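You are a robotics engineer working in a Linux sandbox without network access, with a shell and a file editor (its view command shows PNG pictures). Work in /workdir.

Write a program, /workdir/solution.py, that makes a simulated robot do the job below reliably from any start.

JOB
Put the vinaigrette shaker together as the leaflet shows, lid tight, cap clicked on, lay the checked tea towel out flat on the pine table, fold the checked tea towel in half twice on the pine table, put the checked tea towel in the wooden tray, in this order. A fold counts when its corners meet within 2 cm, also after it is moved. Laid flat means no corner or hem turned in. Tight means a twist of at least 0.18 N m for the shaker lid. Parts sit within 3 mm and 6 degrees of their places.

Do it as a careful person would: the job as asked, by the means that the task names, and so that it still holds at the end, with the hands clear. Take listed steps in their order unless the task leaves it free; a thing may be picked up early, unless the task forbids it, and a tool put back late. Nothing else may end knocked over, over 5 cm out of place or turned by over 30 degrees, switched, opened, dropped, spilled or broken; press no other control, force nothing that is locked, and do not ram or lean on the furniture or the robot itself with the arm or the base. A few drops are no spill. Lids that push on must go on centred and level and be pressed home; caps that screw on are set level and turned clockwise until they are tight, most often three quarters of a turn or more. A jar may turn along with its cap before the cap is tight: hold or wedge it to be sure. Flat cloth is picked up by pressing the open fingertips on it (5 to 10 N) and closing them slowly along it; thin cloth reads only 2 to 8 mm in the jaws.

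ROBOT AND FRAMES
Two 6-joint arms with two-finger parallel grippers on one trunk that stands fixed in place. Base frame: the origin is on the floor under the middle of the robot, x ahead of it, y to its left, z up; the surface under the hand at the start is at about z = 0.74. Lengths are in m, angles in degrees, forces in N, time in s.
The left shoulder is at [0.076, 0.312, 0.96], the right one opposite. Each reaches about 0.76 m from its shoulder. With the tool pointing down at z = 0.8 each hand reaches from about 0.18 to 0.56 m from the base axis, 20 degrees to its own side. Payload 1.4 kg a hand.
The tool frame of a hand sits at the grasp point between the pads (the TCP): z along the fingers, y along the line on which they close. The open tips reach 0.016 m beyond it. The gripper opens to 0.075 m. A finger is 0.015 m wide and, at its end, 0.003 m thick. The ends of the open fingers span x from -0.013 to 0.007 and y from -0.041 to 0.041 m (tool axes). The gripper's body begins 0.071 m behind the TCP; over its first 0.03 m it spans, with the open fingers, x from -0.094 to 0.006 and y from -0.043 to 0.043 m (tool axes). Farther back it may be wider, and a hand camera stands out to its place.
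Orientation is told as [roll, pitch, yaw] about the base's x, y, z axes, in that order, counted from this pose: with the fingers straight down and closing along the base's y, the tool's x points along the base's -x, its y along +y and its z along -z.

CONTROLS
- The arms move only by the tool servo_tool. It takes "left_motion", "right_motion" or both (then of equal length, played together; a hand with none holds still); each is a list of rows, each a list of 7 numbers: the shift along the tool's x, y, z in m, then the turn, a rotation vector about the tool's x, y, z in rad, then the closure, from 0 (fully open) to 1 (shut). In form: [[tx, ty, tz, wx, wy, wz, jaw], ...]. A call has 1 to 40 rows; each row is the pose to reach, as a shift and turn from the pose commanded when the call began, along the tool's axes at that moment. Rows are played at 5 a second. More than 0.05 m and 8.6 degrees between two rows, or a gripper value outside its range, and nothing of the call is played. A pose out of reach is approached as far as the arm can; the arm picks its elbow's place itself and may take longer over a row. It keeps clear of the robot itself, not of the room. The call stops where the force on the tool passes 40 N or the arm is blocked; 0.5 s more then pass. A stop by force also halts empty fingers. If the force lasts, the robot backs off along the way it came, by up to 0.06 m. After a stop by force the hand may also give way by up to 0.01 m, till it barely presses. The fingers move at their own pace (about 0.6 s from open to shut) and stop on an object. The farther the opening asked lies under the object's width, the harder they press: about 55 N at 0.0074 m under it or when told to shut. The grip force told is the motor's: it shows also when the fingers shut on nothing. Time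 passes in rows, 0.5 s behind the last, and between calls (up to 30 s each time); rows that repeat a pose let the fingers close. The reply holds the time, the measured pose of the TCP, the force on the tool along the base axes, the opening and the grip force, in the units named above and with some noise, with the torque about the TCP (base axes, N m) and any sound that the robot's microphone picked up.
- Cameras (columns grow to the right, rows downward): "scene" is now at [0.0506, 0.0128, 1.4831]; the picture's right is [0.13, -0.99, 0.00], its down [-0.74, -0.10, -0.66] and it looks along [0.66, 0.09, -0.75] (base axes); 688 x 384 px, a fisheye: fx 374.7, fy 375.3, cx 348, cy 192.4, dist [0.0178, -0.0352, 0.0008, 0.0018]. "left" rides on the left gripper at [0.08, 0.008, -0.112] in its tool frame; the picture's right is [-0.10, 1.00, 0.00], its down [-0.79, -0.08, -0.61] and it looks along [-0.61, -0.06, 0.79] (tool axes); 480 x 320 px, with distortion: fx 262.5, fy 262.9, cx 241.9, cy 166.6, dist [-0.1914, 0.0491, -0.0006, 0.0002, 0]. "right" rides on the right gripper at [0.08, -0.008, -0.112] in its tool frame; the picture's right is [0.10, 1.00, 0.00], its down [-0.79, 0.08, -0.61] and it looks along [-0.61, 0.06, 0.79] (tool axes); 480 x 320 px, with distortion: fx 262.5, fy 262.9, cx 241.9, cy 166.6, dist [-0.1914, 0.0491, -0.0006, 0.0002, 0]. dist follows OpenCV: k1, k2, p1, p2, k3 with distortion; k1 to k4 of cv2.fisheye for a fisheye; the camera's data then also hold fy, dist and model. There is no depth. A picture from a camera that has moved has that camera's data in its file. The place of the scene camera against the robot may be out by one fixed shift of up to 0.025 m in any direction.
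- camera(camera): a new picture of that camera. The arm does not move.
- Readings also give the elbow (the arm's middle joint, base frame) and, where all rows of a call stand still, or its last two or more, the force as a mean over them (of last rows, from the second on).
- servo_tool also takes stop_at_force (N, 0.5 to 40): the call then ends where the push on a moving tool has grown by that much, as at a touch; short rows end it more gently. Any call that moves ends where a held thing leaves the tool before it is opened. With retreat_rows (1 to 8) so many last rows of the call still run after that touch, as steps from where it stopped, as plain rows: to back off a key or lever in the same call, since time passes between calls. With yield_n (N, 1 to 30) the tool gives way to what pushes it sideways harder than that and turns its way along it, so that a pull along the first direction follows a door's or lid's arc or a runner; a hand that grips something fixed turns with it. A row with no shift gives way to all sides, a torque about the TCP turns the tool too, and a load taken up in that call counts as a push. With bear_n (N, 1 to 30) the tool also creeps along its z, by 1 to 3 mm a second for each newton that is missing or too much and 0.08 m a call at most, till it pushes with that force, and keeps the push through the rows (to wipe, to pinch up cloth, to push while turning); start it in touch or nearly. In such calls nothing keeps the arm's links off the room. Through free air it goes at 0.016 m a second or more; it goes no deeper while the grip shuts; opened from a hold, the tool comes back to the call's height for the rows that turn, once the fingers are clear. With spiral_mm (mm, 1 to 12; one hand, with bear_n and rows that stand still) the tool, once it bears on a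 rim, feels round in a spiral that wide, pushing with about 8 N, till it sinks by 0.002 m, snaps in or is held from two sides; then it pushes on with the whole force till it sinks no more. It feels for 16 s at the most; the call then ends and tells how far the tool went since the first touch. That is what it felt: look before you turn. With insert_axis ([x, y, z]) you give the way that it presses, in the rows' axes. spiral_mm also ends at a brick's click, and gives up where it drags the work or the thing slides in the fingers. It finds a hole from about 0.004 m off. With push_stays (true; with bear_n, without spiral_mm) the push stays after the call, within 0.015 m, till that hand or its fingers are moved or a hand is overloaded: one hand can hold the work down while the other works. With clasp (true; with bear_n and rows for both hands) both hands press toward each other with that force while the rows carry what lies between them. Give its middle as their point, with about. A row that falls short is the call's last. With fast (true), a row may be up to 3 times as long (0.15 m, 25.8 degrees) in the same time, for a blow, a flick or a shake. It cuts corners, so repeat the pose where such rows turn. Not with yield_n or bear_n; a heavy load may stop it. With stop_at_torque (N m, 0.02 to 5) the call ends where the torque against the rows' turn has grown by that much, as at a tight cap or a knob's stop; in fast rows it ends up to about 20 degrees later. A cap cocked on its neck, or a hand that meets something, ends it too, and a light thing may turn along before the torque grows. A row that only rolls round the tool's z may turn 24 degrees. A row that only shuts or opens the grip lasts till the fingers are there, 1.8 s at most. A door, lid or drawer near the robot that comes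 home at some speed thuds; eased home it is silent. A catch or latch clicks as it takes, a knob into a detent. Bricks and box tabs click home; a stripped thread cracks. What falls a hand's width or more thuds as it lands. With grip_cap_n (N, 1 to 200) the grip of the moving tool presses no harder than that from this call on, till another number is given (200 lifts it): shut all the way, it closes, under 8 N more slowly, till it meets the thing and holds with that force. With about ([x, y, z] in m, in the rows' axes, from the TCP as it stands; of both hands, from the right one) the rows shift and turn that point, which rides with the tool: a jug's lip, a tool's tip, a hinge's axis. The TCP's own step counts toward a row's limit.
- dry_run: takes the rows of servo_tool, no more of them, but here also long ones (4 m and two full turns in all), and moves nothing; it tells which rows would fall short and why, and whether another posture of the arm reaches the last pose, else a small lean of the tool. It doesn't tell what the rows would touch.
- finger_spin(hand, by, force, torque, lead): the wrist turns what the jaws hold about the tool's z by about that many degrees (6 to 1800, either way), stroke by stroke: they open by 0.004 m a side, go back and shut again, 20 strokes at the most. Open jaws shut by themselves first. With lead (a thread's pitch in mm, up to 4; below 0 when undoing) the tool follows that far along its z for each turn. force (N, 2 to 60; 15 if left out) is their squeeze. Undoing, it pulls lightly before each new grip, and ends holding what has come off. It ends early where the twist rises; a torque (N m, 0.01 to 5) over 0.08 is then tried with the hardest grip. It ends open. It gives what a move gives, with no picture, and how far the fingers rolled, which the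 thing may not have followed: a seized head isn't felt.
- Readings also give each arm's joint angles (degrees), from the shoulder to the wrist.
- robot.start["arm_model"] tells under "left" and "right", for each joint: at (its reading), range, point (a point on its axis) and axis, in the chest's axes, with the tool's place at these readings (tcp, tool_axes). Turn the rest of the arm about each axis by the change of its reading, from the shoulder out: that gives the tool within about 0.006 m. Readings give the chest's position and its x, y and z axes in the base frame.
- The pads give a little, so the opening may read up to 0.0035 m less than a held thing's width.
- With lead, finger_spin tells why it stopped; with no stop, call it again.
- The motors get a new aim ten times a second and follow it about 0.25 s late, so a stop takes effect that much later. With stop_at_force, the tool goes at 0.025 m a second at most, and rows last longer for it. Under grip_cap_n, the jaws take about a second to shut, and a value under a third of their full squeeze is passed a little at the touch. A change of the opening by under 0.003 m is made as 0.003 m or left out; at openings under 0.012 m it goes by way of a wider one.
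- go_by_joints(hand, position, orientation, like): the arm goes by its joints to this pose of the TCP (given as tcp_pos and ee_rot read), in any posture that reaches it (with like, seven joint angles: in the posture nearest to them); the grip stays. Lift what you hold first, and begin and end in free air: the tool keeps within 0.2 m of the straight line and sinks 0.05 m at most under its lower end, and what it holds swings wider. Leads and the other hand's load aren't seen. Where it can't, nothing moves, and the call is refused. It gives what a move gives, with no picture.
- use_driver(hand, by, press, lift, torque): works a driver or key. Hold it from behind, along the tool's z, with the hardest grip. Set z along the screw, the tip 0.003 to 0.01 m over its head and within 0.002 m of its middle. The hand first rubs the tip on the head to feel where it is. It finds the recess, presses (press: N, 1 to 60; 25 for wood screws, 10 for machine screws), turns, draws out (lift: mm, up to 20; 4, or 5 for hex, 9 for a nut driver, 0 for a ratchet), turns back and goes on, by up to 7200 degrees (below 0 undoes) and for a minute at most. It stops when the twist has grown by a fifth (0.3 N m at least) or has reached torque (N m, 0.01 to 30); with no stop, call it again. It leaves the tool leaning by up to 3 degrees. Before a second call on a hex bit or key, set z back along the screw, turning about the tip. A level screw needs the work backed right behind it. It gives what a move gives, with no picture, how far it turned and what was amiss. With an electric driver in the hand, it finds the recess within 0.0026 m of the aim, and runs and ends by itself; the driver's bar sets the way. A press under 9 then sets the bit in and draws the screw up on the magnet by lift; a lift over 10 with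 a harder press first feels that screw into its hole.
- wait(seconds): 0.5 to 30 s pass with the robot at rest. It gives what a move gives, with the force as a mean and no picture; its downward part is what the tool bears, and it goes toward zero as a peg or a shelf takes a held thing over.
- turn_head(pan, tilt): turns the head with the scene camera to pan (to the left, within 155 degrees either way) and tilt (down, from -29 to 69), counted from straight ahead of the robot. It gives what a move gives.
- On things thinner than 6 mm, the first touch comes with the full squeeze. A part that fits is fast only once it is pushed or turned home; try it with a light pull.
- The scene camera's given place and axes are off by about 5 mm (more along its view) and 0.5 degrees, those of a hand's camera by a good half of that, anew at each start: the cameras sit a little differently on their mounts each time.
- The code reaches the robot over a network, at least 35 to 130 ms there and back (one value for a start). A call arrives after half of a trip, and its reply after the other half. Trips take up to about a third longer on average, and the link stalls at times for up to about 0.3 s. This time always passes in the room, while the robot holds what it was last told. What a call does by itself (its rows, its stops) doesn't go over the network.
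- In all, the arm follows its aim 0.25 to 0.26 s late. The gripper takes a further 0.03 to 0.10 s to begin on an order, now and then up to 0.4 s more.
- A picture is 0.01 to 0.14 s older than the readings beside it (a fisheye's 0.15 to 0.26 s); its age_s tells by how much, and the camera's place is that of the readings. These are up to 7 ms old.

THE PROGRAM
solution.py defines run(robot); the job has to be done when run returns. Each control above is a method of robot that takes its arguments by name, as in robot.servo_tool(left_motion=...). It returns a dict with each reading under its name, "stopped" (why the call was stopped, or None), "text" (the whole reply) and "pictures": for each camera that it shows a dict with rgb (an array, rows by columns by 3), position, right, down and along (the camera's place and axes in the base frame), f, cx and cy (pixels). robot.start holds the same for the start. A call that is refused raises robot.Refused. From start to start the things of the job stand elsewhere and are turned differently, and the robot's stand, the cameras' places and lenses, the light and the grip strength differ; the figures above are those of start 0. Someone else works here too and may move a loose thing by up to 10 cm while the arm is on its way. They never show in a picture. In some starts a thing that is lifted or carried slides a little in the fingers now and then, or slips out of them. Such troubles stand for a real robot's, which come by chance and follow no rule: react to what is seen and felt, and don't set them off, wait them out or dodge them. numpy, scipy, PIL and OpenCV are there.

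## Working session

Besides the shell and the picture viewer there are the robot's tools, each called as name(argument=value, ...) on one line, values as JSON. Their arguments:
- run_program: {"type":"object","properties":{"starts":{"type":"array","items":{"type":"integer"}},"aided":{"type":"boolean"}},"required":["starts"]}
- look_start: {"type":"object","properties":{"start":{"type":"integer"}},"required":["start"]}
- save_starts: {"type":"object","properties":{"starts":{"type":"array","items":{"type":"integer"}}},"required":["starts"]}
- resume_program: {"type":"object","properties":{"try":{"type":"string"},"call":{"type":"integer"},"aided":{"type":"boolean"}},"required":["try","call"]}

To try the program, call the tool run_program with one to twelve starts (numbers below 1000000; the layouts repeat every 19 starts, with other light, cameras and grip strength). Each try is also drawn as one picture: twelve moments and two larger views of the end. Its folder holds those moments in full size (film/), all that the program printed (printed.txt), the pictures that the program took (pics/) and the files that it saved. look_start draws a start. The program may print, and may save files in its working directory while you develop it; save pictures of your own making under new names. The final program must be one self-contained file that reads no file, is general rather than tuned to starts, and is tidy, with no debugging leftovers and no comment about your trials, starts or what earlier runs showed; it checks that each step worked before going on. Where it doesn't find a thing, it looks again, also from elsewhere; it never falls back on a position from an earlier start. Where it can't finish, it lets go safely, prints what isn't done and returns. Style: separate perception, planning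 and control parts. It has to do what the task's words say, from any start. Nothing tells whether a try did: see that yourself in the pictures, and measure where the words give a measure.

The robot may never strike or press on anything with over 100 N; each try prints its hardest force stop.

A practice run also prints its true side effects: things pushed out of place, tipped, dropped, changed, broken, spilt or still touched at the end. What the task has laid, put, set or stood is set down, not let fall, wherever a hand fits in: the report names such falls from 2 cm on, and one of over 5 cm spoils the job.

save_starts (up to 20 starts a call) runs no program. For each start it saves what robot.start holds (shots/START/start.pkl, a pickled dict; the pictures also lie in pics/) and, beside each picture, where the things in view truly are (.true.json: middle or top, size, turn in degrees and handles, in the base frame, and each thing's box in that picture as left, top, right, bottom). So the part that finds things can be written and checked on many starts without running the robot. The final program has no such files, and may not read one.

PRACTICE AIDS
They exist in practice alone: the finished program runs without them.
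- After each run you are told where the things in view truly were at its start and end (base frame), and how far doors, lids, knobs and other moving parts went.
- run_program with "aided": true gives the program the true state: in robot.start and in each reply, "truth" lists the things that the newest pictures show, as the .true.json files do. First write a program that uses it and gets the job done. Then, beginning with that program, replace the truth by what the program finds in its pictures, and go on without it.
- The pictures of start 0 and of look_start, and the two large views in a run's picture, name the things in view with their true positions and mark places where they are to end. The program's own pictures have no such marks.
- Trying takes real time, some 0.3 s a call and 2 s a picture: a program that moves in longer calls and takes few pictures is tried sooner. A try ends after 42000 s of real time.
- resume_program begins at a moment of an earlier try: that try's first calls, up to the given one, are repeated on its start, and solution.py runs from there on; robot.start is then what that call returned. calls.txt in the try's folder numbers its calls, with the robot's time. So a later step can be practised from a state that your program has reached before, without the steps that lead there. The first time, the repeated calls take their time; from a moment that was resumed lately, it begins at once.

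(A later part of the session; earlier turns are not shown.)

```bash
cd /workdir/dev; python3 - <<'E'
from ed import *
sub('40_control.py','''            joints = np.array([arm.goal] + [arm.joints_for(pose) for pose in poses])
            usable = [k for k, q in enumerate(joints) if k == 0 or arm.chain.margin(q) >= 0]
            if usable[-1] < len(poses):
                raise Trouble(f"a pose is out of the {arm.name} arm's reach")
            knots[arm] = np.array([np.interp(range(len(joints)), usable, column) for column in joints[usable].T]).T
''','''            usable = {0: arm.goal, **{k: q for k, q in enumerate(map(arm.joints_for, poses), 1) if arm.chain.margin(q) >= 0}}
            if len(poses) not in usable:
                raise Trouble(f"a pose is out of the {arm.name} arm's reach")
            knots[arm] = np.array([np.interp(range(len(poses) + 1), list(usable), column) for column in zip(*usable.values())]).T
''')
sub('50_job.py','SETBACKS = Trouble, ArithmeticError, LookupError, ValueError','SETBACKS = Trouble, ArithmeticError, AttributeError, LookupError, TypeError, ValueError')
sub('50_job.py',"[f.name for f in traceback.extract_tb(trouble.__traceback__)[2:5]], level=0)  #DBG","[f.name for f in traceback.extract_tb(trouble.__traceback__)[2:5]], level=0); isinstance(trouble, Trouble) or trace(traceback.format_exc())  #DBG")
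sub('60_towel.py',"self.rig.straight({arm: arm.target.raised(0.02) for arm in strokes}, pace=0.012, hold=0)","self.rig.straight({arm: overhead(arm, arm.target, arm.target.p[2] + 0.02) for arm in strokes}, pace=0.012, hold=0)")
# trail
cut('60_towel.py','    def trail(self):','    def show(self, side):','''    def trail(self):
        """Hangs the towel from the right hand and trails it over the table. Returns its lowest corner.

        If it hangs shorter than its diagonal, the way is scaled down to suit.
        """
        right, y, scale = self.rig.right, min(self.place.centre[1] + 0.17, 0.07), 1
        start = station_of(right)
        self.carry({right: [replace(start, point=at_height(start.point, 0.9) + vec(0.2 * (0.4 - start.point[0]), 0, 0))]}, hold=0)
        for last in (False, False, True):
            way = [Station(vec(0.4, y - aside * scale, TABLE + height * scale), yaw, UPRIGHT)
                   for aside, height, yaw in ((0.06, 0.38, 20), (0, 0.63, 30), (0.1, 0.57, 0), (0.3, 0.43, -40), (0.52, 0.26, -70))]
            self.carry({right: way[:2]}, hold=6)
            self.carry({right: way[2:]})
            tip = self.survey().corner_toward(heading(90))
            trace("trailed", scale, tip and (tip.tip, round(tip.angle), near_truth(tip.tip), mm(norm(tip.tip - way[-1].point))))  #DBG
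            if tip is None:
                raise Dropped("the towel does not trail on the table")
            if (last or tip.angle < 115) and self.corner_pose(self.rig.left, tip, False):
                return tip
            scale = np.clip(norm(tip.tip - way[-1].point) / 0.47, 0.55, 1)
        raise Trouble("the towel's lowest corner is out of reach")

''')
# checks
sub('26_cloth.py','OPEN, HALVED, QUARTERED = (0.363, 0.498), (0.365, 0.249), (0.183, 0.249)','OPEN, HALVED, QUARTERED = (0.361, 0.5), (0.363, 0.249), (0.183, 0.253)')
sub('26_cloth.py','''    def raggedness(self):''','''    def extents(self):
        """The outline's size along both axes, once at each end. Layers that are shifted or askew change it."""
        extents = np.zeros((2, 2))
        for end, axis in np.ndindex(2, 2):
            inside = self.size[1 - axis] / 2 + (2 * end - 1) * self.rim[:, 1 - axis]
            edges = self.rim[(inside > 0.015) & (inside < 0.06), axis]
            extents[end, axis] = np.median(edges[edges >= edges.mean()]) - np.median(edges[edges <= edges.mean()])
        return extents

    def imbalance(self, cloth, ridge):
        """How much more of a hem lies to the left of a ridge than to its right, by the checks beside it in a close view."""
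        inside, aside = rotation(-UP * self.yaw)[:2, :2] @ (cloth.checks - ridge[:2]).T
        phases = np.exp(2j * np.pi * (aside + self.middle[1]) / CHECK)
        left, right = (phases[(abs(side * aside - 0.057) < 0.023) & (abs(inside) < 0.03)].sum() for side in (1, -1))
        return np.angle(left * right) / (2 * np.pi) * CHECK if left and right else 0.0

    def raggedness(self):''')
sub('60_towel.py','fault = max(abs(sheet.size - size).max() / 0.013, sheet.raggedness() / 0.02)','fault = max(abs(sheet.extents() - size).max() / (0.0085 if size is HALVED else 0.0105), sheet.raggedness() / 0.02)')
sub('60_towel.py','terse(mm(sheet.size), mm(sheet.sides()), mm(sheet.raggedness()), round(sheet.yaw)), fold','terse(mm(sheet.extents().T), mm(sheet.raggedness()), round(sheet.yaw)), fold')
# F1
cut('62_folds.py','    WAY, PULL = 84, 2.5','    def lift(self, height):','''    WAY, PULL, GAP = 84, 2.5, 0.043

    def take_middle(self, sheet, arm):
        """Pinches the middle of a long hem, and again if that leaves one half of it longer."""
        aside = 0
        for _ in range(3):
            inwards, sags = self.press_ridges(sheet, {arm: Ridge(vec(-arm.side * sheet.size[0] / 2, aside), 90 - 90 * arm.side)}, self.GAP)
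            pressing = {arm: arm.target.raised(-0.004)}
            self.pinch(inwards, sags)
            imbalance = sheet.imbalance(self.glance(arm, fingertips(arm)), fingertips(arm))
            trace("balance", arm.name, mm(imbalance), arm.opening, level=0)  #DBG
            if abs(imbalance) < 0.01 and arm.opening < 0.006:
                return
            self.press(pressing, 7)
            self.smooth_out({arm: arm.target}, self.GAP)
            aside += 0.3 * imbalance
        raise Trouble("the towel is not to be taken at its middle")

''')
sub('62_folds.py','laying(drop - 0.008, 0.09, 0.015)','laying(drop, 0.09, 0.015)')
sub('62_folds.py','''        span, drop = self.take_middle(sheet), sheet.half(1) - 0.022
        self.lift(drop + 0.045)''','''        for arm in self.rig.arms:
            self.take_middle(sheet, arm)
        span, drop = norm((fingertips(self.rig.left) - fingertips(self.rig.right))[:2]), sheet.half(1) - 0.022
        self.lift(drop + 0.045)''')
sub('62_folds.py','''        self.carry({arm: way[1:] for arm, way in ways.items()}, 0.012, push=push)
''','''        spy("hanging")  #DBG
        self.carry({arm: way[1:] for arm, way in ways.items()}, 0.012, push=push)
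        spy("down"); trace("lay1", fold_truth(0, True))  #DBG
''')
# slide
cut('32_cloth_planning.py','def plan_slide(','def giving_way(','''def plan_slide(arms, start, goal, room):
    """Slides a flat thing from one Slab to another with shut fingers. Returns the arm, the pose in which it presses, and its way.

    The fingers press on the line along which the table's friction acts, so that the thing turns without being twisted.
    """
    turn, size = wrap(goal.yaw - start.yaw) + 1e-6, vec(start.size)
    shift = (goal.centre - start.centre) @ (1, 1j) / (np.exp(1j * math.radians(turn)) - 1)
    moves = [(shift * (np.exp(1j * math.radians(angle)) - 1), angle) for angle in np.linspace(0, turn, 7)]
    slabs = [Slab(start.centre + (move.real, move.imag), start.yaw + angle, size) for move, angle in moves]
    course = start.axes @ (-shift.imag, shift.real) * math.radians(turn)
    spots = np.array(list(itertools.product(np.linspace(-1, 1, 7), repeat=2))) * (size / 2 - 0.028)
    costs = abs(cross2(spots, unit(course)) - (0.27 * norm(size)) ** 2 * math.radians(turn) / norm(course)) / 0.012 - spots @ unit(course) / 0.06
    arm, options = arms[int(start.centre[1] < 0.15)], []
    for index, pitch, swing in itertools.product(np.argsort(costs)[:10], (0, 14, 28), (0, 40, -40, 80, -80)):
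        poses = [tips_at(point, tool_axes(swing + slab.yaw - slabs[3].yaw, pitch, arm.outward(point)))
                 for slab in slabs for point in [slab.at(*spots[index], TABLE + 0.003)]]
        cost = max(awkwardness(arm, pose, room, 0.008, sink=PRESS_DEPTH) for pose in poses[::3])
        options.append((cost + costs[index] + pitch / 14, poses))
    if best(options) is None:
        raise Trouble("there is no way to slide it there")
    return arm, best(options)


''')
sub('32_cloth_planning.py','Returns the arm, the pose in which it presses, and its way.','Returns the arm and its poses.')
cut('64_stow.py','    def slide(self, middle','    def take_crease(','''    def slide(self, start, goal):
        """Presses on a flat thing and slides it from one Slab to another."""
        arm, poses = plan_slide(self.rig.arms, start, goal, self.room)
        self.rig.follow({arm: [overhead(arm, poses[0]), poses[0].raised(0.025)]}, gap=0.008)
        self.press({arm: poses[0].raised(-0.003)}, 8)
        for first in (1, 3, 5):
            push = arm.load + UP * np.clip(0.6 * (arm.force[2] - 7), -3, 3)
            self.rig.follow({arm: poses[first:first + 2]}, pace=0.012, push={arm: push}, free=False)
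            trace("slid", arm.force, mm(arm.pose.p - arm.target.p)); spy("sliding"); trace("sl", fold_truth(start.yaw + wrap(goal.yaw - start.yaw) * (first + 1) / 6))  #DBG
        self.rig.relax(arm)
        self.release(arm, gap=0.008)
        park(self.rig, arm)

    def square_up(self, sheet):
        """Brings the towel to lie beside the tray, with its crease toward it."""
        self.layout.follow_tray(self.rig.look())
        tray = self.layout.tray
        x, y, _ = tray.at(0, TRAY_SIZE[1] / 2 + self.ROOM + sheet.half(0))
        place = Slab(vec(max(x, 0.29), y), tray.yaw - 90, QUARTERED)
        for leeway in (1, 1, 1, 1.3, 1.6, 2):
            now = Slab(sheet.at(0, 0)[:2], sheet.yaw, QUARTERED)
            trace("square", mm(now.centre - place.centre), round(place.yaw - now.yaw), fold_truth(sheet.yaw))  #DBG
            if max(abs(place.yaw - now.yaw) / 9, norm(place.centre - now.centre) / 0.022) < leeway:
                return sheet
            self.slide(now, place)
            sheet = self.measure(0.25 * now.yaw + 0.75 * place.yaw)
        raise Trouble("the folded towel does not slide into place")

''')
sub('64_stow.py','self.slide(board.at(0, 0, TABLE + BOARD_HEIGHT), home.at(0, 0, TABLE + BOARD_HEIGHT), turn)','self.slide(board, replace(home, yaw=board.yaw + turn))')
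E
grep -h trailed ../runs/1{08,09,35}_*/trace.txt | cut -c1-90 | head -50; sed -n '/^def tool_axes/,/^def /p' src/*.py; sed -n '/^class Room/,/^def /p' src/30_planning.py
```

```text
[100] trailed (array([ 0.402, -0.118,  0.74 ]), 111, {1: [5, 1, 1]})
[179] trailed (array([ 0.368, -0.077,  0.74 ]), 117, {1: [7, -54, 1]})
[182] trailed (array([ 0.385, -0.078,  0.74 ]), 180, {1: [-12, -53, 1]})
[185] trailed (array([ 0.371, -0.06 ,  0.74 ]), 119, {1: [-2, -45, 2]})
[393] trailed (array([ 0.413, -0.127,  0.74 ]), 180, {2: [4, 6, 1]})
[396] trailed (array([ 0.427, -0.131,  0.74 ]), 180, {2: [3, 5, 1]})
[399] trailed (array([ 0.43 , -0.119,  0.74 ]), 180, {2: [4, 5, 1]})
[483] trailed (array([ 0.413, -0.147,  0.74 ]), 75, {2: [5, 6, 1]})
[561] trailed (array([ 0.277, -0.105,  0.74 ]), 89, {})
[74] trailed (array([ 0.286, -0.066,  0.74 ]), 105, {})
[335] trailed (array([ 0.366, -0.226,  0.74 ]), 87, {2: [-3, -3, 1]})
[395] trailed (array([ 0.383, -0.108,  0.74 ]), 86, {})
[435] trailed (array([ 0.44 , -0.122,  0.74 ]), 180, {2: [31, 3, 18]})
[438] trailed (array([ 0.442, -0.1  ,  0.74 ]), 180, {2: [33, 2, 5]})
[441] trailed (array([ 0.434, -0.1  ,  0.74 ]), 180, {2: [44, 9, 1]})
[518] trailed (array([ 0.406, -0.053,  0.74 ]), 89, {2: [2, 4, 10]})
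[153] trailed (array([ 0.451, -0.103,  0.74 ]), 94, {})
[195] trailed (array([ 0.403, -0.108,  0.74 ]), 99, {2: [31, -5, 1]})
[232] trailed (array([ 0.422, -0.16 ,  0.74 ]), 80, {1: [22, -49, 7], 2: [16, -25, 1]})
[554] trailed (array([ 0.509, -0.366,  0.74 ]), 117, {})
[557] trailed (array([ 0.471, -0.182,  0.74 ]), 180, {1: [-44, -23, 16]})
[560] trailed (array([ 0.459, -0.146,  0.74 ]), 121, {0: [-19, -13, 1], 1: [-6, -8, 18]})
[164] trailed (array([ 0.345, -0.071,  0.74 ]), 89, {1: [2, -5, 6]})
[382] trailed (array([ 0.361, -0.082,  0.74 ]), 180, {2: [-26, -14, 6]})
[385] trailed (array([ 0.386, -0.104,  0.74 ]), 180, {2: [-27, -17, 1]})
[388] trailed (array([ 0.34 , -0.074,  0.74 ]), 180, {2: [-28, -11, 6]})
[153] trailed (array([ 0.401, -0.046,  0.74 ]), 86, {1: [2, -2, 2]})
[201] trailed (array([ 0.393, -0.144,  0.74 ]), 128, {1: [-6, -16, 36], 2: [1, 5, 1]})
[204] trailed (array([ 0.343, -0.063,  0.74 ]), 74, {2: [7, 4, 2]})
[279] trailed (array([ 0.356, -0.06 ,  0.74 ]), 83, {0: [-2, -3, 7]})
[509] trailed (array([ 0.419, -0.347,  0.74 ]), 96, {2: [-23, 11, 1], 3: [-1, -25, 1]})
[512] trailed (array([ 0.413, -0.186,  0.74 ]), 82, {2: [4, 3, 2], 3: [17, -26, 1]})
[98] trailed (array([ 0.293, -0.117,  0.74 ]), 86, {1: [9, -14, 1]})
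[171] trailed (array([ 0.359, -0.111,  0.74 ]), 88, {1: [15, -9, 1]})
[291] trailed (array([ 0.375, -0.084,  0.74 ]), 94, {0: [4, -2, 1], 3: [33, -31, 1]})
[333] trailed (array([ 0.372, -0.099,  0.74 ]), 71, {1: [-53, -10, 12], 2: [0, 14, 1]})
[374] trailed (array([ 0.362, -0.017,  0.74 ]), 52, {2: [3, 8, 11]})
[415] trailed (array([ 0.396, -0.053,  0.74 ]), 78, {2: [11, 13, 9]})
[82] trailed (array([ 0.296, -0.049,  0.74 ]), 94, {1: [45, 0, 3]})
[455] trailed (array([ 0.424, -0.023,  0.74 ]), 84, {1: [0, 0, 1]})
[546] trailed (array([ 0.374, -0.061,  0.74 ]), 91, {2: [2, 3, 1]})
[165] trailed (array([ 0.392, -0.175,  0.74 ]), 85, {1: [2, -4, 1]})
[317] trailed (array([ 0.405, -0.046,  0.74 ]), 180, {1: [-5, 0, 19]})
[320] trailed (array([ 0.426, -0.07 ,  0.74 ]), 180, {1: [-30, -2, 18]})
[323] trailed (array([ 0.438, -0.084,  0.74 ]), 180, {1: [25, -8, 18]})
[466] trailed (array([ 0.522, -0.121,  0.74 ]), 80, {1: [-12, -23, 1]})
[541] trailed (array([ 0.304, -0.179,  0.74 ]), 86, {})
[103] trailed (array([ 0.431, -0.073,  0.74 ]), 103, {})
[173] trailed (array([ 0.361, -0.109,  0.74 ]), 92, {})
[263] trailed (array([ 0.432, -0.1  ,  0.74 ]), 94, {2: [-5, -16, 1]})
def tool_axes(yaw, lean=0.0, toward=None):
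    """Fingers down, turned by yaw, then their tips leant toward a bearing (yaw if none)."""
    side = np.cross(heading(yaw if toward is None else toward), UP)
    return rotation(side * lean) @ rotation(UP * yaw) @ FINGERS_DOWN


@dataclass
class Pose:
    p: np.ndarray
    R: np.ndarray

    def shifted(self, shift):
        return Pose(self.p + shift, self.R)

    def raised(self, height):
        return self.shifted(UP * height)

    def backed(self, distance):
        return self.shifted(-self.R[:, 2] * distance)

    def turned(self, turn, about):
        return Pose(about + turn @ (self.p - about), turn @ self.R)

    def toward(self, other, share):
        return Pose(self.p + (other.p - self.p) * share,
                    self.R @ rotation(rotvec_of(self.R.T @ other.R) * share))

    def to_base(self, points):
        return self.p + points @ self.R.T

    def to_local(self, points):
        return (points - self.p) @ self.R

    def then(self, local):
        return Pose(self.to_base(local.p), self.R @ local.R)

    def inverse(self):
        return Pose(-self.p @ self.R, self.R.T)


class Chain:
    """The kinematics of one arm, with its joints' stiffness and friction."""

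    LOW = np.array([-148.0, -88, 35, -88, -88, -118])
    HIGH = np.array([148.0, 118, 175, 88, 88, 118])
    AXES = np.array([[0.0, 0, 1], [0, 1, 0], [0, 1, 0], [0, 1, 0], [0, 0, 1], [1, 0, 0]])
    LINKS = np.array([[0.02, 0, 0], [0, 0, 0.264], [0.245, 0, 0.06], [0.074, 0, 0], [0, 0, 0],
                      [0.1663, 0, -0.044]])
    ZERO = np.array([0.0, 0, 90, 0, 0, 0])
    FLANGE = np.array([[0.0, 0, 1], [0, 1, 0], [-1, 0, 0]])
    WRIST = np.array([-0.044, 0, -0.1663])
    STIFFNESS = np.radians([80.0, 75, 80, 14, 10, 10])
    HAND_BALLS = np.array([[-0.044, 0, -0.125], [-0.044, 0, -0.085], [-0.035, 0, -0.045], [-0.015, 0, -0.005],
                           [0.08, 0, -0.112]])
    RADII = vec([0.06] * 2, [0.046] * 5, [0.065] * 3, 0.035, 0.055, 0.048, 0.04, 0.025, 0.025)

    def __init__(self, side):
        self.base = vec(0.06, 0.3 * side, 0.96)

    def frames(self, q):
        """The tool's pose, and a point on each joint's axis with that axis."""
        p, R, points, axes = self.base, np.eye(3), [], []
        for axis, angle, link in zip(self.AXES, q - self.ZERO, self.LINKS):
            points.append(p)
            axes.append(R @ axis)
            R = R @ rotation(axis * angle)
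            p = p + R @ link
        return Pose(p, R @ self.FLANGE), np.array(points), np.array(axes)

    def forward(self, q):
        return self.frames(q)[0]

    def balls(self, q):
        """The centres of the balls, of RADII, that enclose forearm, wrist and hand."""
        pose, points, axes = self.frames(q)
        return np.vstack([np.linspace(points[2], points[3], 8)[:7], np.linspace(points[3], points[4], 3),
                          points[4] + 0.07 * axes[4], pose.to_base(self.HAND_BALLS)])

    def inverse(self, pose):
        """The joint angles for a pose, or None where it is too far away."""
        wrist = pose.to_base(self.WRIST) - self.base
        pan = bearing(wrist)
        local = rotation(-UP * pan) @ pose.R
        yaw = math.asin(min(max(local[1, 2], -1), 1))
        pitch = math.atan2(-local[2, 2], local[0, 2])
        hand = rotation((0, math.degrees(pitch), 0)) @ rotation(UP * math.degrees(yaw))
        rest = hand.T @ local @ self.FLANGE.T
        out = math.hypot(wrist[0], wrist[1]) - 0.02 - 0.074 * math.cos(pitch)
        up = wrist[2] + 0.074 * math.sin(pitch)
        upper, fore = 0.264, math.hypot(0.245, 0.06)
        cosine = (out * out + up * up - upper * upper - fore * fore) / (2 * upper * fore)
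        if abs(cosine) > 1:
            return None
        bend = math.acos(cosine)
        shoulder = math.atan2(out, up) - math.atan2(fore * math.sin(bend), upper + fore * cosine)
        elbow = bend + math.atan2(0.06, 0.245)
        return np.degrees([math.radians(pan), shoulder, elbow, pitch - shoulder - elbow + math.pi / 2,
                           yaw, math.atan2(rest[2, 1], rest[1, 1])])

    def true_pose(self, q, errors):
        """Where the tool is at a reading, given six joint offsets and the base's shift (mm)."""
        return self.forward(q + errors[:6] + self._sag(q)).shifted(errors[6:9] / 1000)

    def reading_for(self, pose, errors):
        q = self.inverse(pose.shifted(-errors[6:9] / 1000))
        return None if q is None else q - errors[:6] - self._sag(q - errors[:6])

    @staticmethod
    def _sag(q):
        """The wrist droops as the hand is held out."""
        return vec(0, 0, 0, 0.65 * math.sin(math.radians(q[1] + q[2] + q[3])), 0, 0)

    def margin(self, q):
        return -99.0 if q is None else min((q - self.LOW).min(), (self.HIGH - q).min())

    def deflection(self, q, force):
        """How far the joints' aims have to lead for the tool to push with this force."""
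        pose, points, axes = self.frames(q)
        return np.cross(axes, pose.p - points) @ force / self.STIFFNESS

    def play(self, q):
        """How far each joint trails its aim by friction. The shoulder's grows with its load."""
        pose, points, axes = self.frames(q)
        lever = np.cross(points[[2, 3, 5]] - points[1], -UP) @ axes[1]
        load = abs(lever @ (10.8, 7.1, 13.0))
        return vec(0.42, 0.33 + 0.11 * load, 0.88, 0.85, 0.7, 0.8)


# ======================================================================================
# Perception
# ======================================================================================

def camera_pose(picture):
class Room:
    """What a gripper has to keep clear of."""

    def __init__(self, layout, parts, heap=True):
        heights = layout.heights * (layout.heights > BOARD_HEIGHT)
        if heap:
            depth = WORKTOP.cell * ndimage.distance_transform_edt(layout.heap)
            heights = np.maximum(heights, np.minimum(2 * depth, 0.075))
        self.layout = layout
        points = np.vstack([WORKTOP.points(TABLE + heights)[heights > 0]] + [part.surface() for part in parts])
        self.tree, self.plan = cKDTree(points), cKDTree(points[:, :2])

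    def distance(self, points):
        """How far the nearest of the points is from anything but the table, up to 3 cm."""
        return min(self.tree.query(points, distance_upper_bound=0.03)[0].min(), platform_gaps(points).min(), 0.03)

    def clearance(self, pose, gap):
        """The same for a gripper. Its fingertips may come near the table, the rest of it not."""
        local = gripper_points(gap)
        points = pose.to_base(local)
        over = points[:, 2] - TABLE - BOARD_HEIGHT * (self.layout.board.distance(points) < 0)
        return min(self.distance(points), (over + 0.008 * (local[:, 2] > -0.01)).min())

    def elbow_room(self, places):
        """The level distance of places from the nearest thing."""
        return self.plan.query(np.asarray(places)[..., :2])[0]


def body_gaps(balls):
```

```bash
cd /workdir/dev; sed -i "s/'TRUE',mm/'IMB',mm(S.imbalance(cl,tips)),'TRUE',mm/" d2.py; python3 d2.py 108 109 135 | sed 's/ph.*IMB/IMB/' | paste - - ; grep -h "checkpoint Stower" ../runs/135_start*/trace.txt
B='S=job.measure(0)
def sl(a,b):
    t=time.process_time(); arm,P=plan_slide(rig.arms,a,b,job.room); print(a,b,round(time.process_time()-t,1),"spot",mm(a.axes@(P[0].to_base(TIPS)[:2]-a.centre)),[(mm(p.to_base(TIPS)[:2]),round(yaw_of(p)),round(norm(lean_of(p)))) for p in P[::3]]); Stower.slide(job,a,b); raise SystemExit
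job.slide=sl
job.square_up(S)'
for c in 175:Stower346 176:Stower878 183:Stower364 188:Stower343; do python3 dry.py y0.py Stower "$B" 135_start$c; done
```

```text
start134 aflat near IMB 2 TRUE [-8, -6]	start134 aflat far  IMB -9 TRUE [-4, -7]
start135 aflat near IMB 1 TRUE [-2, -12]	start135 aflat far  IMB 0 TRUE [13, -19]
start137 aflat near IMB 3 TRUE [12, 5]	start137 aflat far  IMB -5 TRUE [1, 1]
start139 aflat near IMB 2 TRUE [14, -8]	start139 aflat far  IMB 0 TRUE [12, -2]
start150 aflat near IMB 8 TRUE [-30, -15]	start150 aflat far  IMB 3 TRUE [-19, -2]
start153 aflat near IMB 2 TRUE [-3, -3]	start153 aflat far  IMB 0 TRUE [-10, -9]
start158 aflat near IMB 1 TRUE [8, -5]	start158 aflat far  IMB -9 TRUE [5, -2]
start159 aflat near IMB 4 TRUE [-7, 1]	start159 aflat far  IMB 2 TRUE [-7, -4]
start167 aflat near IMB 1 TRUE [-1, -1]	start167 aflat far  IMB 1 TRUE [-6, -8]
start175 FirstF near IMB 4 TRUE [-1, 13]	start175 FirstF far  IMB 15 TRUE [3, 27]
start176 FirstF near IMB -9 TRUE [6, -21]	start176 FirstF far  IMB 1 TRUE [23, -25]
start176 FirstF near IMB 13 TRUE [21, 10]	start176 FirstF far  IMB 8 TRUE [19, 18]
start183 FirstF near IMB 9 TRUE [-23, 27]	start183 FirstF far  IMB 2 TRUE [-21, -7]
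start188 FirstF near IMB 1 TRUE [0, -1]	start188 FirstF far  IMB 0 TRUE [1, -7]
[346] checkpoint Stower346
[878] checkpoint Stower878
[364] checkpoint Stower364
[343] checkpoint Stower343
Slab(centre=array([ 0.393, -0.063]), yaw=np.float64(-1.4356857412137742), size=(0.183, 0.253)) Slab(centre=array([ 0.34 , -0.142]), yaw=np.float64(-89.74646822695975), size=(0.183, 0.253)) 1.5 spot [63, 0] [([457, -64], 44, 0), ([427, -159], 0, 0), ([340, -206], -44, 0)]
Slab(centre=array([ 0.383, -0.029]), yaw=np.float64(4.532267073888626), size=(0.183, 0.253)) Slab(centre=array([ 0.384, -0.111]), yaw=np.float64(-98.35848173635658), size=(0.183, 0.253)) 0.8 spot [64, 99] [([438, 74], 131, 14), ([518, -49], 80, 14), ([472, -188], 29, 14)]
Slab(centre=array([ 0.386, -0.044]), yaw=np.float64(-3.8759208044806073), size=(0.183, 0.253)) Slab(centre=array([ 0.307, -0.129]), yaw=np.float64(-82.89958072712221), size=(0.183, 0.253)) 1.4 spot [64, -66] [([445, -113], 0, 0), ([363, -192], -40, 0), ([250, -200], -80, 0)]
Slab(centre=array([ 0.395, -0.033]), yaw=np.float64(4.569765901822343), size=(0.183, 0.253)) Slab(centre=array([ 0.29 , -0.133]), yaw=np.float64(-75.76944355134917), size=(0.183, 0.253)) 1.0 spot [42, -66] [([443, -95], 0, 0), ([357, -180], -40, 0), ([237, -190], -80, 0)]
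```

```bash
cd /workdir/dev; python3 - <<'E'
from ed import *
sub('62_folds.py','''        for _ in range(3):
            inwards, sags = self.press_ridges(sheet, {arm: Ridge(vec(-arm''','''        for leeway in (0.007, 0.008, 0.012):
            inwards, sags = self.press_ridges(sheet, {arm: Ridge(vec(-arm''')
sub('62_folds.py','abs(imbalance) < 0.01 and','abs(imbalance) < leeway and')
sub('64_stow.py','''            self.slide(now, place)
''','''            self.slide(now, replace(place, centre=vec(self.NEAREST, y)) if abs(place.yaw - now.yaw) > 55 else place)
''')
sub('64_stow.py','max(x, 0.29)','max(x, self.NEAREST)')
sub('64_stow.py','ROOM, BITE, LIFT = 0.12, 0.02, 0.05','ROOM, NEAREST, BITE, LIFT = 0.12, 0.295, 0.02, 0.05')
sub('64_stow.py','"""Brings the towel to lie beside the tray, with its crease toward it."""','"""Brings the towel to lie beside the tray, with its crease toward it. It is turned on a wide arc, so that it is never pushed."""')
sub('32_cloth_planning.py','/ 0.012 - spots @ unit(course) / 0.06','/ 0.015 - spots @ unit(course) / 0.04')
E
B='S=job.measure(0)
def sl(a,b):
    t=time.process_time(); arm,P=plan_slide(rig.arms,a,b,job.room); print(a.centre,round(a.yaw),b.centre,round(b.yaw),round(time.process_time()-t,1),"spot",mm(a.axes@(P[0].to_base(TIPS)[:2]-a.centre)),[(mm(p.to_base(TIPS)[:2]),round(yaw_of(p)),round(norm(lean_of(p)))) for p in P[::3]]); Stower.slide(job,a,b)
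    if a.size is QUARTERED and abs(a.yaw)<30:
        sl(replace(b,yaw=b.yaw+15),replace(b,centre=b.centre+(0.06,0))); sl(replace(b,yaw=b.yaw+15),b); h=job.layout.board; sl(replace(h,centre=h.centre+(0.03,-0.04)),h)
        raise SystemExit
job.slide=sl
job.square_up(S)'
for c in 175:Stower346 176:Stower878 183:Stower364 188:Stower343; do python3 dry.py y0.py Stower "$B" 135_start$c 2>&1 | tail -6; done
python3 dry.py y0.py FirstFold 'S=job.measure(0); job.checked=lambda *a:0; job.fold(S)' 135_start188:FirstFold237
python3 dry.py y0.py FirstFold 'S=job.measure(0); job.checked=lambda *a:0; it=iter([0.013,0,-0.013,0]); S.imbalance=lambda *a:next(it); job.fold(S)' 135_start175:FirstFold224
python3 dry.py y0.py Spreader 'c=job.survey(); job.take_corners({R:first_corners(c)[0]},None)
try: job.trail()
except Trouble as t: print(t)
carries(); print([l for l in LOG["lines"] if "trailed" in l])' 135_start175:laid434
```

```text
    ~~~~~~~~~~^^^^^^^^^^^^^^^^^^^^^^^^^^^^^^^^^^^^^^^^^^^^^^^^^^^^^^^^^^^^^^^^^^^^^^^^^^^^^^^^^^^^^^^^^^^^^^
  File "<string>", line 5, in sl
  File "<string>", line 3, in sl
  File "/tmp/sol_dev.py", line 1947, in plan_slide
    raise Trouble("there is no way to slide it there")
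sol_dev.Trouble: there is no way to slide it there
    ~~~~~~~~~~^^^^^^^^^^^^^^^^^^^^^^^^^^^^^^^^^^^^^^^^^^^^^^^^^^^^^^^^^^^^^^^^^^^^^^^^^^^^^^^^^^^^^^^^^^^^^^
  File "<string>", line 5, in sl
  File "<string>", line 3, in sl
  File "/tmp/sol_dev.py", line 1947, in plan_slide
    raise Trouble("there is no way to slide it there")
sol_dev.Trouble: there is no way to slide it there
    ~~~~~~~~~~^^^^^^^^^^^^^^^^^^^^^^^^^^^^^^^^^^^^^^^^^^^^^^^^^^^^^^^^^^^^^^^^^^^^^^^^^^^^^^^^^^^^^^^^^^^^^^
  File "<string>", line 5, in sl
  File "<string>", line 3, in sl
  File "/tmp/sol_dev.py", line 1947, in plan_slide
    raise Trouble("there is no way to slide it there")
sol_dev.Trouble: there is no way to slide it there
    ~~~~~~~~~~^^^^^^^^^^^^^^^^^^^^^^^^^^^^^^^^^^^^^^^^^^^^^^^^^^^^^^^^^^^^^^^^^^^^^^^^^^^^^^^^^^^^^^^^^^^^^^
  File "<string>", line 5, in sl
  File "<string>", line 3, in sl
  File "/tmp/sol_dev.py", line 1947, in plan_slide
    raise Trouble("there is no way to slide it there")
sol_dev.Trouble: there is no way to slide it there
[0] balance left 0 0.004
  guard 0.015 25 26 0.065 [array([ 0.532, -0.045,  0.814])]
  guard 0.022 0 6 0.169 [array([ 0.576, -0.02 ,  0.765])]
[0] balance right -1 0.004
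rows 268
[0] balance left 13 0.004
[0] balance left 0 0.004
[0] balance right -13 0.004
[0] balance right 0 0.004
rows 451
  close right [ 0.245 -0.556  0.784] 0.001
  close right [ 0.245 -0.555  0.774] 0.003
  close right [ 0.245 -0.555  0.761] 0.005
  close right [ 0.245 -0.555  0.761] 0.005
the towel's lowest corner is out of reach
carry 0.516 [(41, 41, 57, 0)]
carry 0.314 [(88, 88, 30, 0)]
carry 0.324 [(82, 8, -70, 0)]
carry 0.299 [(45, 45, 30, 0)]
carry 0.316 [(38, 4, -70, 0)]
carry 0.294 [(37, 37, 30, 0)]
carry 0.315 [(30, 6, -70, 0)]
['[0] trailed 1 (array([ 0.272, -0.39 ,  0.74 ]), 180, {0: [-8, 0, 13], 1: [-38, 2, 10], 2: [-53, -8, 6], 3: [-26, -6, 6]}, 296)', '[0] trailed 0.6301 (array([ 0.272, -0.39 ,  0.74 ]), 180, {0: [-8, 0, 13], 1: [-38, 2, 10], 2: [-53, -8, 6], 3: [-26, -6, 6]}, 247)', '[0] trailed 0.55 (array([ 0.272, -0.39 ,  0.74 ]), 180, {0: [-8, 0, 13], 1: [-38, 2, 10], 2: [-53, -8, 6], 3: [-26, -6, 6]}, 259)']
rows 253
```

```bash
cd /workdir/dev; cat src/52_shaker.py
```

```text
def holds(arm, kind):
    """Whether the opening is that of fingers which have a proper hold of this kind of part."""
    least, most = (0.023, 0.0276) if kind is CAP else (1.6 * kind.radius - 0.003, 2 * kind.radius + 0.004)
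    return least < arm.opening < most


class PartHandler:
    """Finds, carries and sets down the shaker's parts with the left hand."""

    def __init__(self, rig, layout, views):
        self.rig, self.arm, self.layout = rig, rig.left, layout
        self.parts = find_parts((BOTTLE, STRAINER, LID, CAP), views, layout)
        self.held, self.taken_at = None, None

    def room(self, *without):
        return Room(self.layout, [part for kind, part in self.parts.items() if kind not in without])

    def shot(self):
        return Cues(self.rig.look(self.arm), self.layout)

    def shots_of(self, part):
        shots = []
        for pose in close_viewpoints(self.arm, part, self.room()):
            self.rig.travel(self.arm, pose, hold=3, gap=WIDEST)
            shots.append(self.shot())
        return shots

    def search(self, kind):
        """Yields where a part may be: where it was, then what views from near the board suggest, then views from all over."""
        if kind in self.parts:
            yield self.parts.pop(kind)
        views, known = [], [part for part in self.parts.values() if part.pose.p[2] < TABLE + 0.05]
        for wide in (False, True):
            for pose in search_viewpoints(self.arm, self.layout.board, wide):
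                self.rig.travel(self.arm, pose, hold=3)
                views.append(self.rig.look(self.arm))
            park(self.rig, self.arm)
            views.append(self.rig.look())
            for _ in range(4 if wide else 1):
                if part := find_parts([kind], views, self.layout, known).get(kind):
                    known.append(part)
                    yield part

    def locate(self, kind):
        """Measures a loose part from close by, and searches for it if it is not where it was."""
        fits = []
        for guess in self.search(kind):
            part, support = fit_any_way(guess, self.shots_of(guess), self.layout.board)
            trace("located", kind.name, support, part.middle, part.tilt, verdict(part))  #DBG
            fits.append((-support if support > 0.8 * kind.doubt else math.inf, part))
            if support > kind.doubt:
                break
        if (part := best(fits)) is None:
            raise Trouble(f"the {kind.name} is not to be found")
        self.parts[kind] = part
        return part

    def grasp(self, kind, pose):
        """Takes hold of a part with the tool at this pose, after a last look at it."""
        rig, arm, part = self.rig, self.arm, self.parts[kind]
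        if pose is None:
            raise Trouble(f"there is no way to take the {kind.name}")
        rig.travel(arm, pose.raised(0.04), hold=3, gap=gap_for(kind))
        spread = vec(4, 4, 4 if 60 < part.tilt < 120 else 2 if kind is SHAKER else 0.5, 1, 1)
        seen, support = fit_part(part, [self.shot()], spread, (8, 5, 3, 2))
        shift = at_height(seen.middle - part.middle, 0)
        trace("last look", support, (seen.middle - part.middle) * 1000)  #DBG
        if support < (0.55 if part.tilt > 10 else 0.7) * kind.doubt or norm(shift) > 0.01:
            raise Trouble(f"the {kind.name} is no longer where it was")
        pose = pose.shifted(shift)
        rig.straight({arm: pose.raised(0.006)}, pace=0.012)
        rig.settle({arm: pose.raised(0.006)}, within=0.0025)
        rig.straight({arm: pose}, least=3)
        grip = grip_on(part, arm.pose.shifted(-shift))
        rig.grip([arm], 2 * kind.radius, rows=7, hold=0, grip_cap_n=GRASPS[kind].force)
        rig.grip([arm], 0, hold=5)
        trace("gripped", arm.opening, (arm.pose.p - pose.p) * 1000)  #DBG
        if not holds(arm, kind):
            self.let_go(kind)
            raise Trouble(f"the {kind.name} is not in the fingers as it should be")
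        self.held, self.taken_at = Part(kind, grip), pose
        del self.parts[kind]

    def pick(self, kind, pose):
        self.grasp(kind, pose)
        self.rig.straight({self.arm: self.arm.target.raised(0.04)}, pace=0.012)

    def in_hand(self, hand=None):
        return Part(self.held.kind, (hand or self.arm.pose).then(self.held.pose))

    def measure_held(self, shot):
        """Brings the place of the held part in the fingers up to date."""
        part = self.in_hand(shot.view.hand)
        seen, support = fit_held(part, shot)
        trace("held", support, shot.view.hand.to_local(seen.middle) * 1000, angle_between(seen.axis, part.axis), verdict(seen))  #DBG
        if support > 0.7 * part.kind.doubt:
            self.held = Part(part.kind, shot.view.hand.inverse().then(seen.pose))

    def carry(self, goal, target=None, roll=None):
        """Brings the held part over its goal, which lies on the part `target` if one is given.

        Looks at both there and returns the tool's pose that sets it down.
        """
        kind, room = self.held.kind, self.room(target.kind) if target else self.room()
        pose = None
        for rise in (0.06 if target else 0.03, None):
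            pose = plan_placing(self.arm, self.held.pose, goal, room, roll) or (None if target else pose)
            if pose is None:
                raise Trouble(f"there is no way to set the {kind.name} down")
            if rise is None:
                return pose
            roll = self.arm.joints_for(pose)[5]
            self.rig.travel(self.arm, overhead(self.arm, pose, pose.p[2] + rise), hold=3)
            shot = self.shot()
            self.measure_held(shot)
            if target:
                shot.hide(self.in_hand(shot.view.hand))
                seen, support = fit_part(target, [shot], vec(3, 3, 0.3, 0.1, 0.1), (8, 5, 3, 2))
                shift = at_height(seen.middle - target.middle, 0)
                trace("target", support, shift * 1000, verdict(seen))  #DBG
                if support < 0.6 * target.kind.doubt or norm(shift) > 0.01:
                    raise Trouble(f"the {target.kind.name} is no longer where it was")
                goal = Part(kind, goal.pose.shifted(shift))

    def lower(self, pose, force, above=0.012):
        """Goes down through a pose till the tool bears on something. Returns its height over the pose."""
        rig, arm = self.rig, self.arm
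        rig.straight({arm: pose.raised(above)}, pace=0.012)
        rig.settle({arm: pose.raised(above)})
        for height in np.arange(above - 0.004, -0.02, -0.004):
            rig.straight({arm: pose.raised(height)}, pace=0.004, free=False)
            if arm.force[2] > force:
                break
        trace("lowered", (arm.pose.p - pose.p) * 1000, arm.force)  #DBG
        return arm.pose.p[2] - pose.p[2]

    def push(self, force):
        """Presses straight down from where the tool bears."""
        arm = self.arm
        here = arm.target.raised(arm.pose.p[2] - arm.target.p[2]) if not arm.load.any() else arm.target
        self.rig.follow({arm: [here]}, push={arm: -UP * force}, least=4)
        if (lacking := force - arm.force[2]) > 4:
            self.rig.follow({arm: [here]}, push={arm: -UP * (force + min(lacking, 10))}, least=2, free=False)
        trace("pushed", (arm.pose.p - here.p) * 1000, arm.force)  #DBG

    def slip_on(self, pose, above):
        """Lowers the held part over a neck; where it catches on the rim, tries a little aside."""
        for ahead, aside in ((0, 0), (1, 0), (-1, 0), (0, 1), (0, -1)):
            shift = at_height(pose.R @ vec(ahead, aside, 0), 0) * 0.0025
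            if self.lower(pose.shifted(shift), 5, above) < 0.006:
                return
        raise Trouble(f"the {self.held.kind.name} catches on the rim")

    def let_go(self, kind):
        rig, arm = self.rig, self.arm
        if self.held:
            self.parts[kind], self.held = self.in_hand(), None
        rig.relax(arm)
        rig.grip([arm], gap_for(kind), rows=3)
        rig.straight({arm: leant_into_reach(arm, arm.target.backed(0.03).raised(0.015), 1) or arm.target}, pace=0.012)

    def put(self, goal, roll=None):
        """Sets the held part down on the table or the board."""
        self.lower(self.carry(goal, roll=roll), 4)
        part = self.in_hand()
        self.let_go(goal.kind)
        self.parts[goal.kind] = resting(part if goal.fallen else part_at(goal.kind, part.middle), at_height(part.middle, goal.surface()[:, 2].min()))

    def upright(self, kind):
        """Measures a loose part, and first stands it up if it has fallen."""
        for _ in range(5):
            part = self.locate(kind)
            if not part.fallen:
                return part
            move = plan_raising(self.arm, part, self.room(kind))
            self.pick(kind, move and move.grasp)
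            self.put(move.goal, self.arm.joints_for(move.placing)[5])
        raise Trouble(f"the {kind.name} does not stay upright")

    def put_back(self):
        """Sets the held part down on a free place: upright if that can be done, else as it was taken."""
        kind, room = self.held.kind, self.room()
        self.rig.travel(self.arm, overhead(self.arm, self.arm.target))
        try:
            self.put(standing(kind, next(sites(self.arm, room, self.in_hand()))))
        except Dropped:
            raise
        except Trouble:
            self.rig.travel(self.arm, self.taken_at.raised(0.03))
            self.lower(self.taken_at, 4)
            self.let_go(kind)


class ShakerJob(PartHandler):
    """Assembles the shaker; the right hand holds the bottle for the last twist."""

    TIGHT = 0.28

    def steps(self):
        return self.insert_strainer, self.start_lid, self.tighten_lid, self.fit_cap

    def free_hands(self):
        """Sets down whatever is held, so that a step can be begun again."""
        with contextlib.suppress(Trouble):
            if self.rig.right.gap < WIDEST:
                self.release_bottle()
        for _ in range(2):
            with contextlib.suppress(Trouble):
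                if self.held and holds(self.arm, self.held.kind):
                    self.put_back()
        self.held = None
        withdraw(self.rig)

    def base(self, kind, leeway=math.inf):
        """The bottle with what is on it so far, standing level and freshly measured.

        It is moved to a good site if that is more than `leeway` off, or if it stands in the way to a fallen part.
        """
        for _ in range(3):
            base, room = self.upright(kind), self.room(kind)
            site = plan_stand(self.arm, room) if kind is SHAKER else next(sites(self.arm, room, base))
            if leeway < math.inf and any(part.fallen and norm((part.middle - base.middle)[:2]) < 0.1 for part in self.parts.values()):
                leeway = 0.02
            if base.tilt < 5 and norm(base.pose.p - site) < leeway:
                return base
            self.pick(kind, plan_grasp(self.arm, base, room))
            self.put(standing(kind, site))
            leeway = math.inf
        raise Trouble(f"the {kind.name} does not stand")

    def join(self, base, part, whole):
        """Takes note that a part has become one with its base."""
        del self.parts[base.kind], self.parts[part.kind]
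        self.parts[whole] = standing(whole, at_height(part.pose.p, base.pose.p[2]))

    def bring(self, seat, target, roll=None):
        """Fetches a part and returns the tool's pose that seats it, with the part held over that."""
        part = self.upright(seat.kind)
        self.pick(seat.kind, plan_grasp(self.arm, part, self.room(seat.kind)))
        return self.carry(seat, target, roll)

    def inspect(self, seat):
        """The part that was fitted to this seat, with how far it lies off: sideways and upward."""
        self.parts.pop(seat.kind, None)
        part, support = fit_part(seat, self.shots_of(seat), vec(6, 6, 5, 10, 10))
        offset = part.middle - seat.middle
        trace("inspected", seat.kind.name, support, offset * 1000, part.tilt, verdict(part))  #DBG
        if support < 0.85 * seat.kind.doubt:
            raise Trouble(f"the {seat.kind.name} is not on the shaker")
        self.parts[seat.kind] = part
        return part, norm(offset[:2]), offset[2]

    def press(self, part, force, gap):
        """Presses a fitted part with the fingertips, one of them on its higher side."""
        arm = self.arm
        out = arm.outward(part.top)
        yaw = out + wrap(bearing(part.axis) + 90 - out, 180) * (part.tilt > 3)
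        pose = reaching(arm, part.top, yaw).backed(0.016)
        self.rig.travel(arm, pose.raised(0.025), gap=gap, grip_cap_n=10)
        self.lower(pose, 4)
        self.push(force)
        self.rig.relax(arm)
        self.rig.straight({arm: pose.raised(0.03)}, pace=0.012)

    def take_off(self, part):
        """Lifts off a part that sits askew, so that the step can be begun again."""
        self.pick(part.kind, plan_grasp(self.arm, part, self.room(part.kind, BOTTLE, SHAKER)))
        raise Trouble(f"the {part.kind.name} does not go home")

    def press_home(self, seat, forces, gap):
        for force in (*forces, None):
            part, aside, above = self.inspect(seat)
            if aside < 0.004 and above < (0.0018 if force else 0.0035) and part.tilt < 5:
                return part
            if force is None or aside > 0.01:
                self.take_off(part)
            self.press(part, force, gap)

    def insert_strainer(self):
        bottle = self.base(BOTTLE, 0.02)
        seat = standing(STRAINER, bottle.at(STRAINER_SEAT))
        self.lower(self.bring(seat, bottle), 5, above=0.017)
        self.let_go(STRAINER)
        self.join(bottle, self.press_home(seat, (14, 20, 25), 0.026), OPEN_SHAKER)

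    def stroke(self, angle):
        """Turns the held lid clockwise, pressed so that the bottle does not turn along."""
        rig, arm = self.rig, self.arm
        self.push(18)
        z0 = arm.pose.p[2]  #DBG
        rig.follow({arm: screwing(arm, self.in_hand(arm.target).middle, angle) or [arm.target]}, push={arm: -UP * 18})
        trace("stroke", (arm.pose.p[2] - z0) * 1000, arm.q[5], arm.force, arm.torque)  #DBG

    def run_down(self):
        self.stroke(2 * STROKE)
        self.let_go(self.held.kind)

    def start_lid(self):
        bottle = self.base(OPEN_SHAKER, 0.5)
        seat = standing(LID, bottle.at(LID_SEAT + 1.5 * THREAD_PITCH))
        self.slip_on(self.bring(seat, bottle, -STROKE), 0.024)
        for _ in range(3):
            self.run_down()
            lid, _, above = self.inspect(seat)
            if above < 0.003 and lid.tilt < 6:
                return self.join(bottle, lid, SHAKER)
            self.grasp(LID, screwing_grasp(self.arm, seat.at(GRASPS[LID].height), -1))
            self.stroke(-2 * STROKE)
        raise Trouble("the lid sits cocked")

    def take_by_lid(self):
        point = self.base(SHAKER).at(GRASPS[SHAKER].height + 0.002)
        self.grasp(SHAKER, screwing_grasp(self.arm, point))

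    def tighten_lid(self):
        """Runs the lid down, then lifts the shaker to where the right hand can hold the bottle."""
        rig, left, right = self.rig, self.rig.left, self.rig.right
        self.take_by_lid()
        self.run_down()
        self.take_by_lid()
        rig.straight({left: left.target.raised(0.04)}, pace=0.012)
        rig.travel(left, screwing_grasp(left, MEETING))
        hold = bottle_hold(right, self.in_hand())
        rig.follow({right: [hold.backed(0.07).raised(0.06), hold.backed(0.07)]}, gap=WIDEST)
        rig.straight({right: hold}, pace=0.015)
        rig.grip([right], 0, hold=7, grip_cap_n=40)
        trace("holding", right.opening, right.force, left.force, left.torque, right.torque)  #DBG
        if not holds(right, BOTTLE):
            raise Trouble("the right hand has not got hold of the bottle")
        tight = any(self.twist(regrip) for regrip in (False, True, True))
        self.release_bottle()
        self.put(standing(SHAKER, plan_stand(left, self.room())))
        if not tight:
            raise Trouble("the lid does not come tight")

    def twist(self, regrip):
        """Turns the lid in small steps against the right hand. Tells whether both felt it come tight."""
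        rig, left, right = self.rig, self.rig.left, self.rig.right
        if regrip:
            rig.grip([left], WIDEST, rows=2)
            rig.follow({left: screwing(left, self.in_hand(left.target).middle, -STROKE - left.q[5])})
            rig.grip([left], 0, hold=7)
        idle = np.array([left.torque[2], -right.torque[2]])
        while poses := screwing(left, self.in_hand(left.target).middle, 5):
            rig.follow({left: poses}, free=False)
            twist = np.array([left.torque[2], -right.torque[2]]) - idle
            trace("twist", left.q[5], twist, level=1 if twist.max() > 0.15 else 2)  #DBG
            if twist.min() > self.TIGHT:
                rig.follow({left: screwing(left, self.in_hand(left.target).middle, -4)}, free=False)
                return True
        return False

    def release_bottle(self):
        rig, right = self.rig, self.rig.right
        rig.grip([right], WIDEST, rows=3)
        rig.straight({right: right.target.backed(0.07)}, pace=0.015)
        rig.follow({right: [right.target.raised(0.06), parking(right)]})

    def fit_cap(self):
        shaker = self.base(SHAKER, 0.15)
        seat = standing(CAP, shaker.at(CAP_SEAT))
        self.slip_on(self.bring(seat, shaker), 0.02)
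        self.rig.sounds.clear()
        for force in (12, 18, 24, 30):
            clicked = self.clicked()
            self.push(force)
            if clicked:
                break
        self.let_go(CAP)
        cap, aside, above = self.inspect(seat)
        if aside < 0.004 and not self.clicked():
            self.press(cap, 33, 0.0)
            cap, aside, above = self.inspect(seat)
        if aside > 0.006 or max(aside, above) > 0.003 and not self.clicked():
            self.take_off(cap)
        self.join(shaker, cap, SHAKER)

    def clicked(self):
        return any("snap" in sound or "click" in sound for sound in self.rig.sounds)
```

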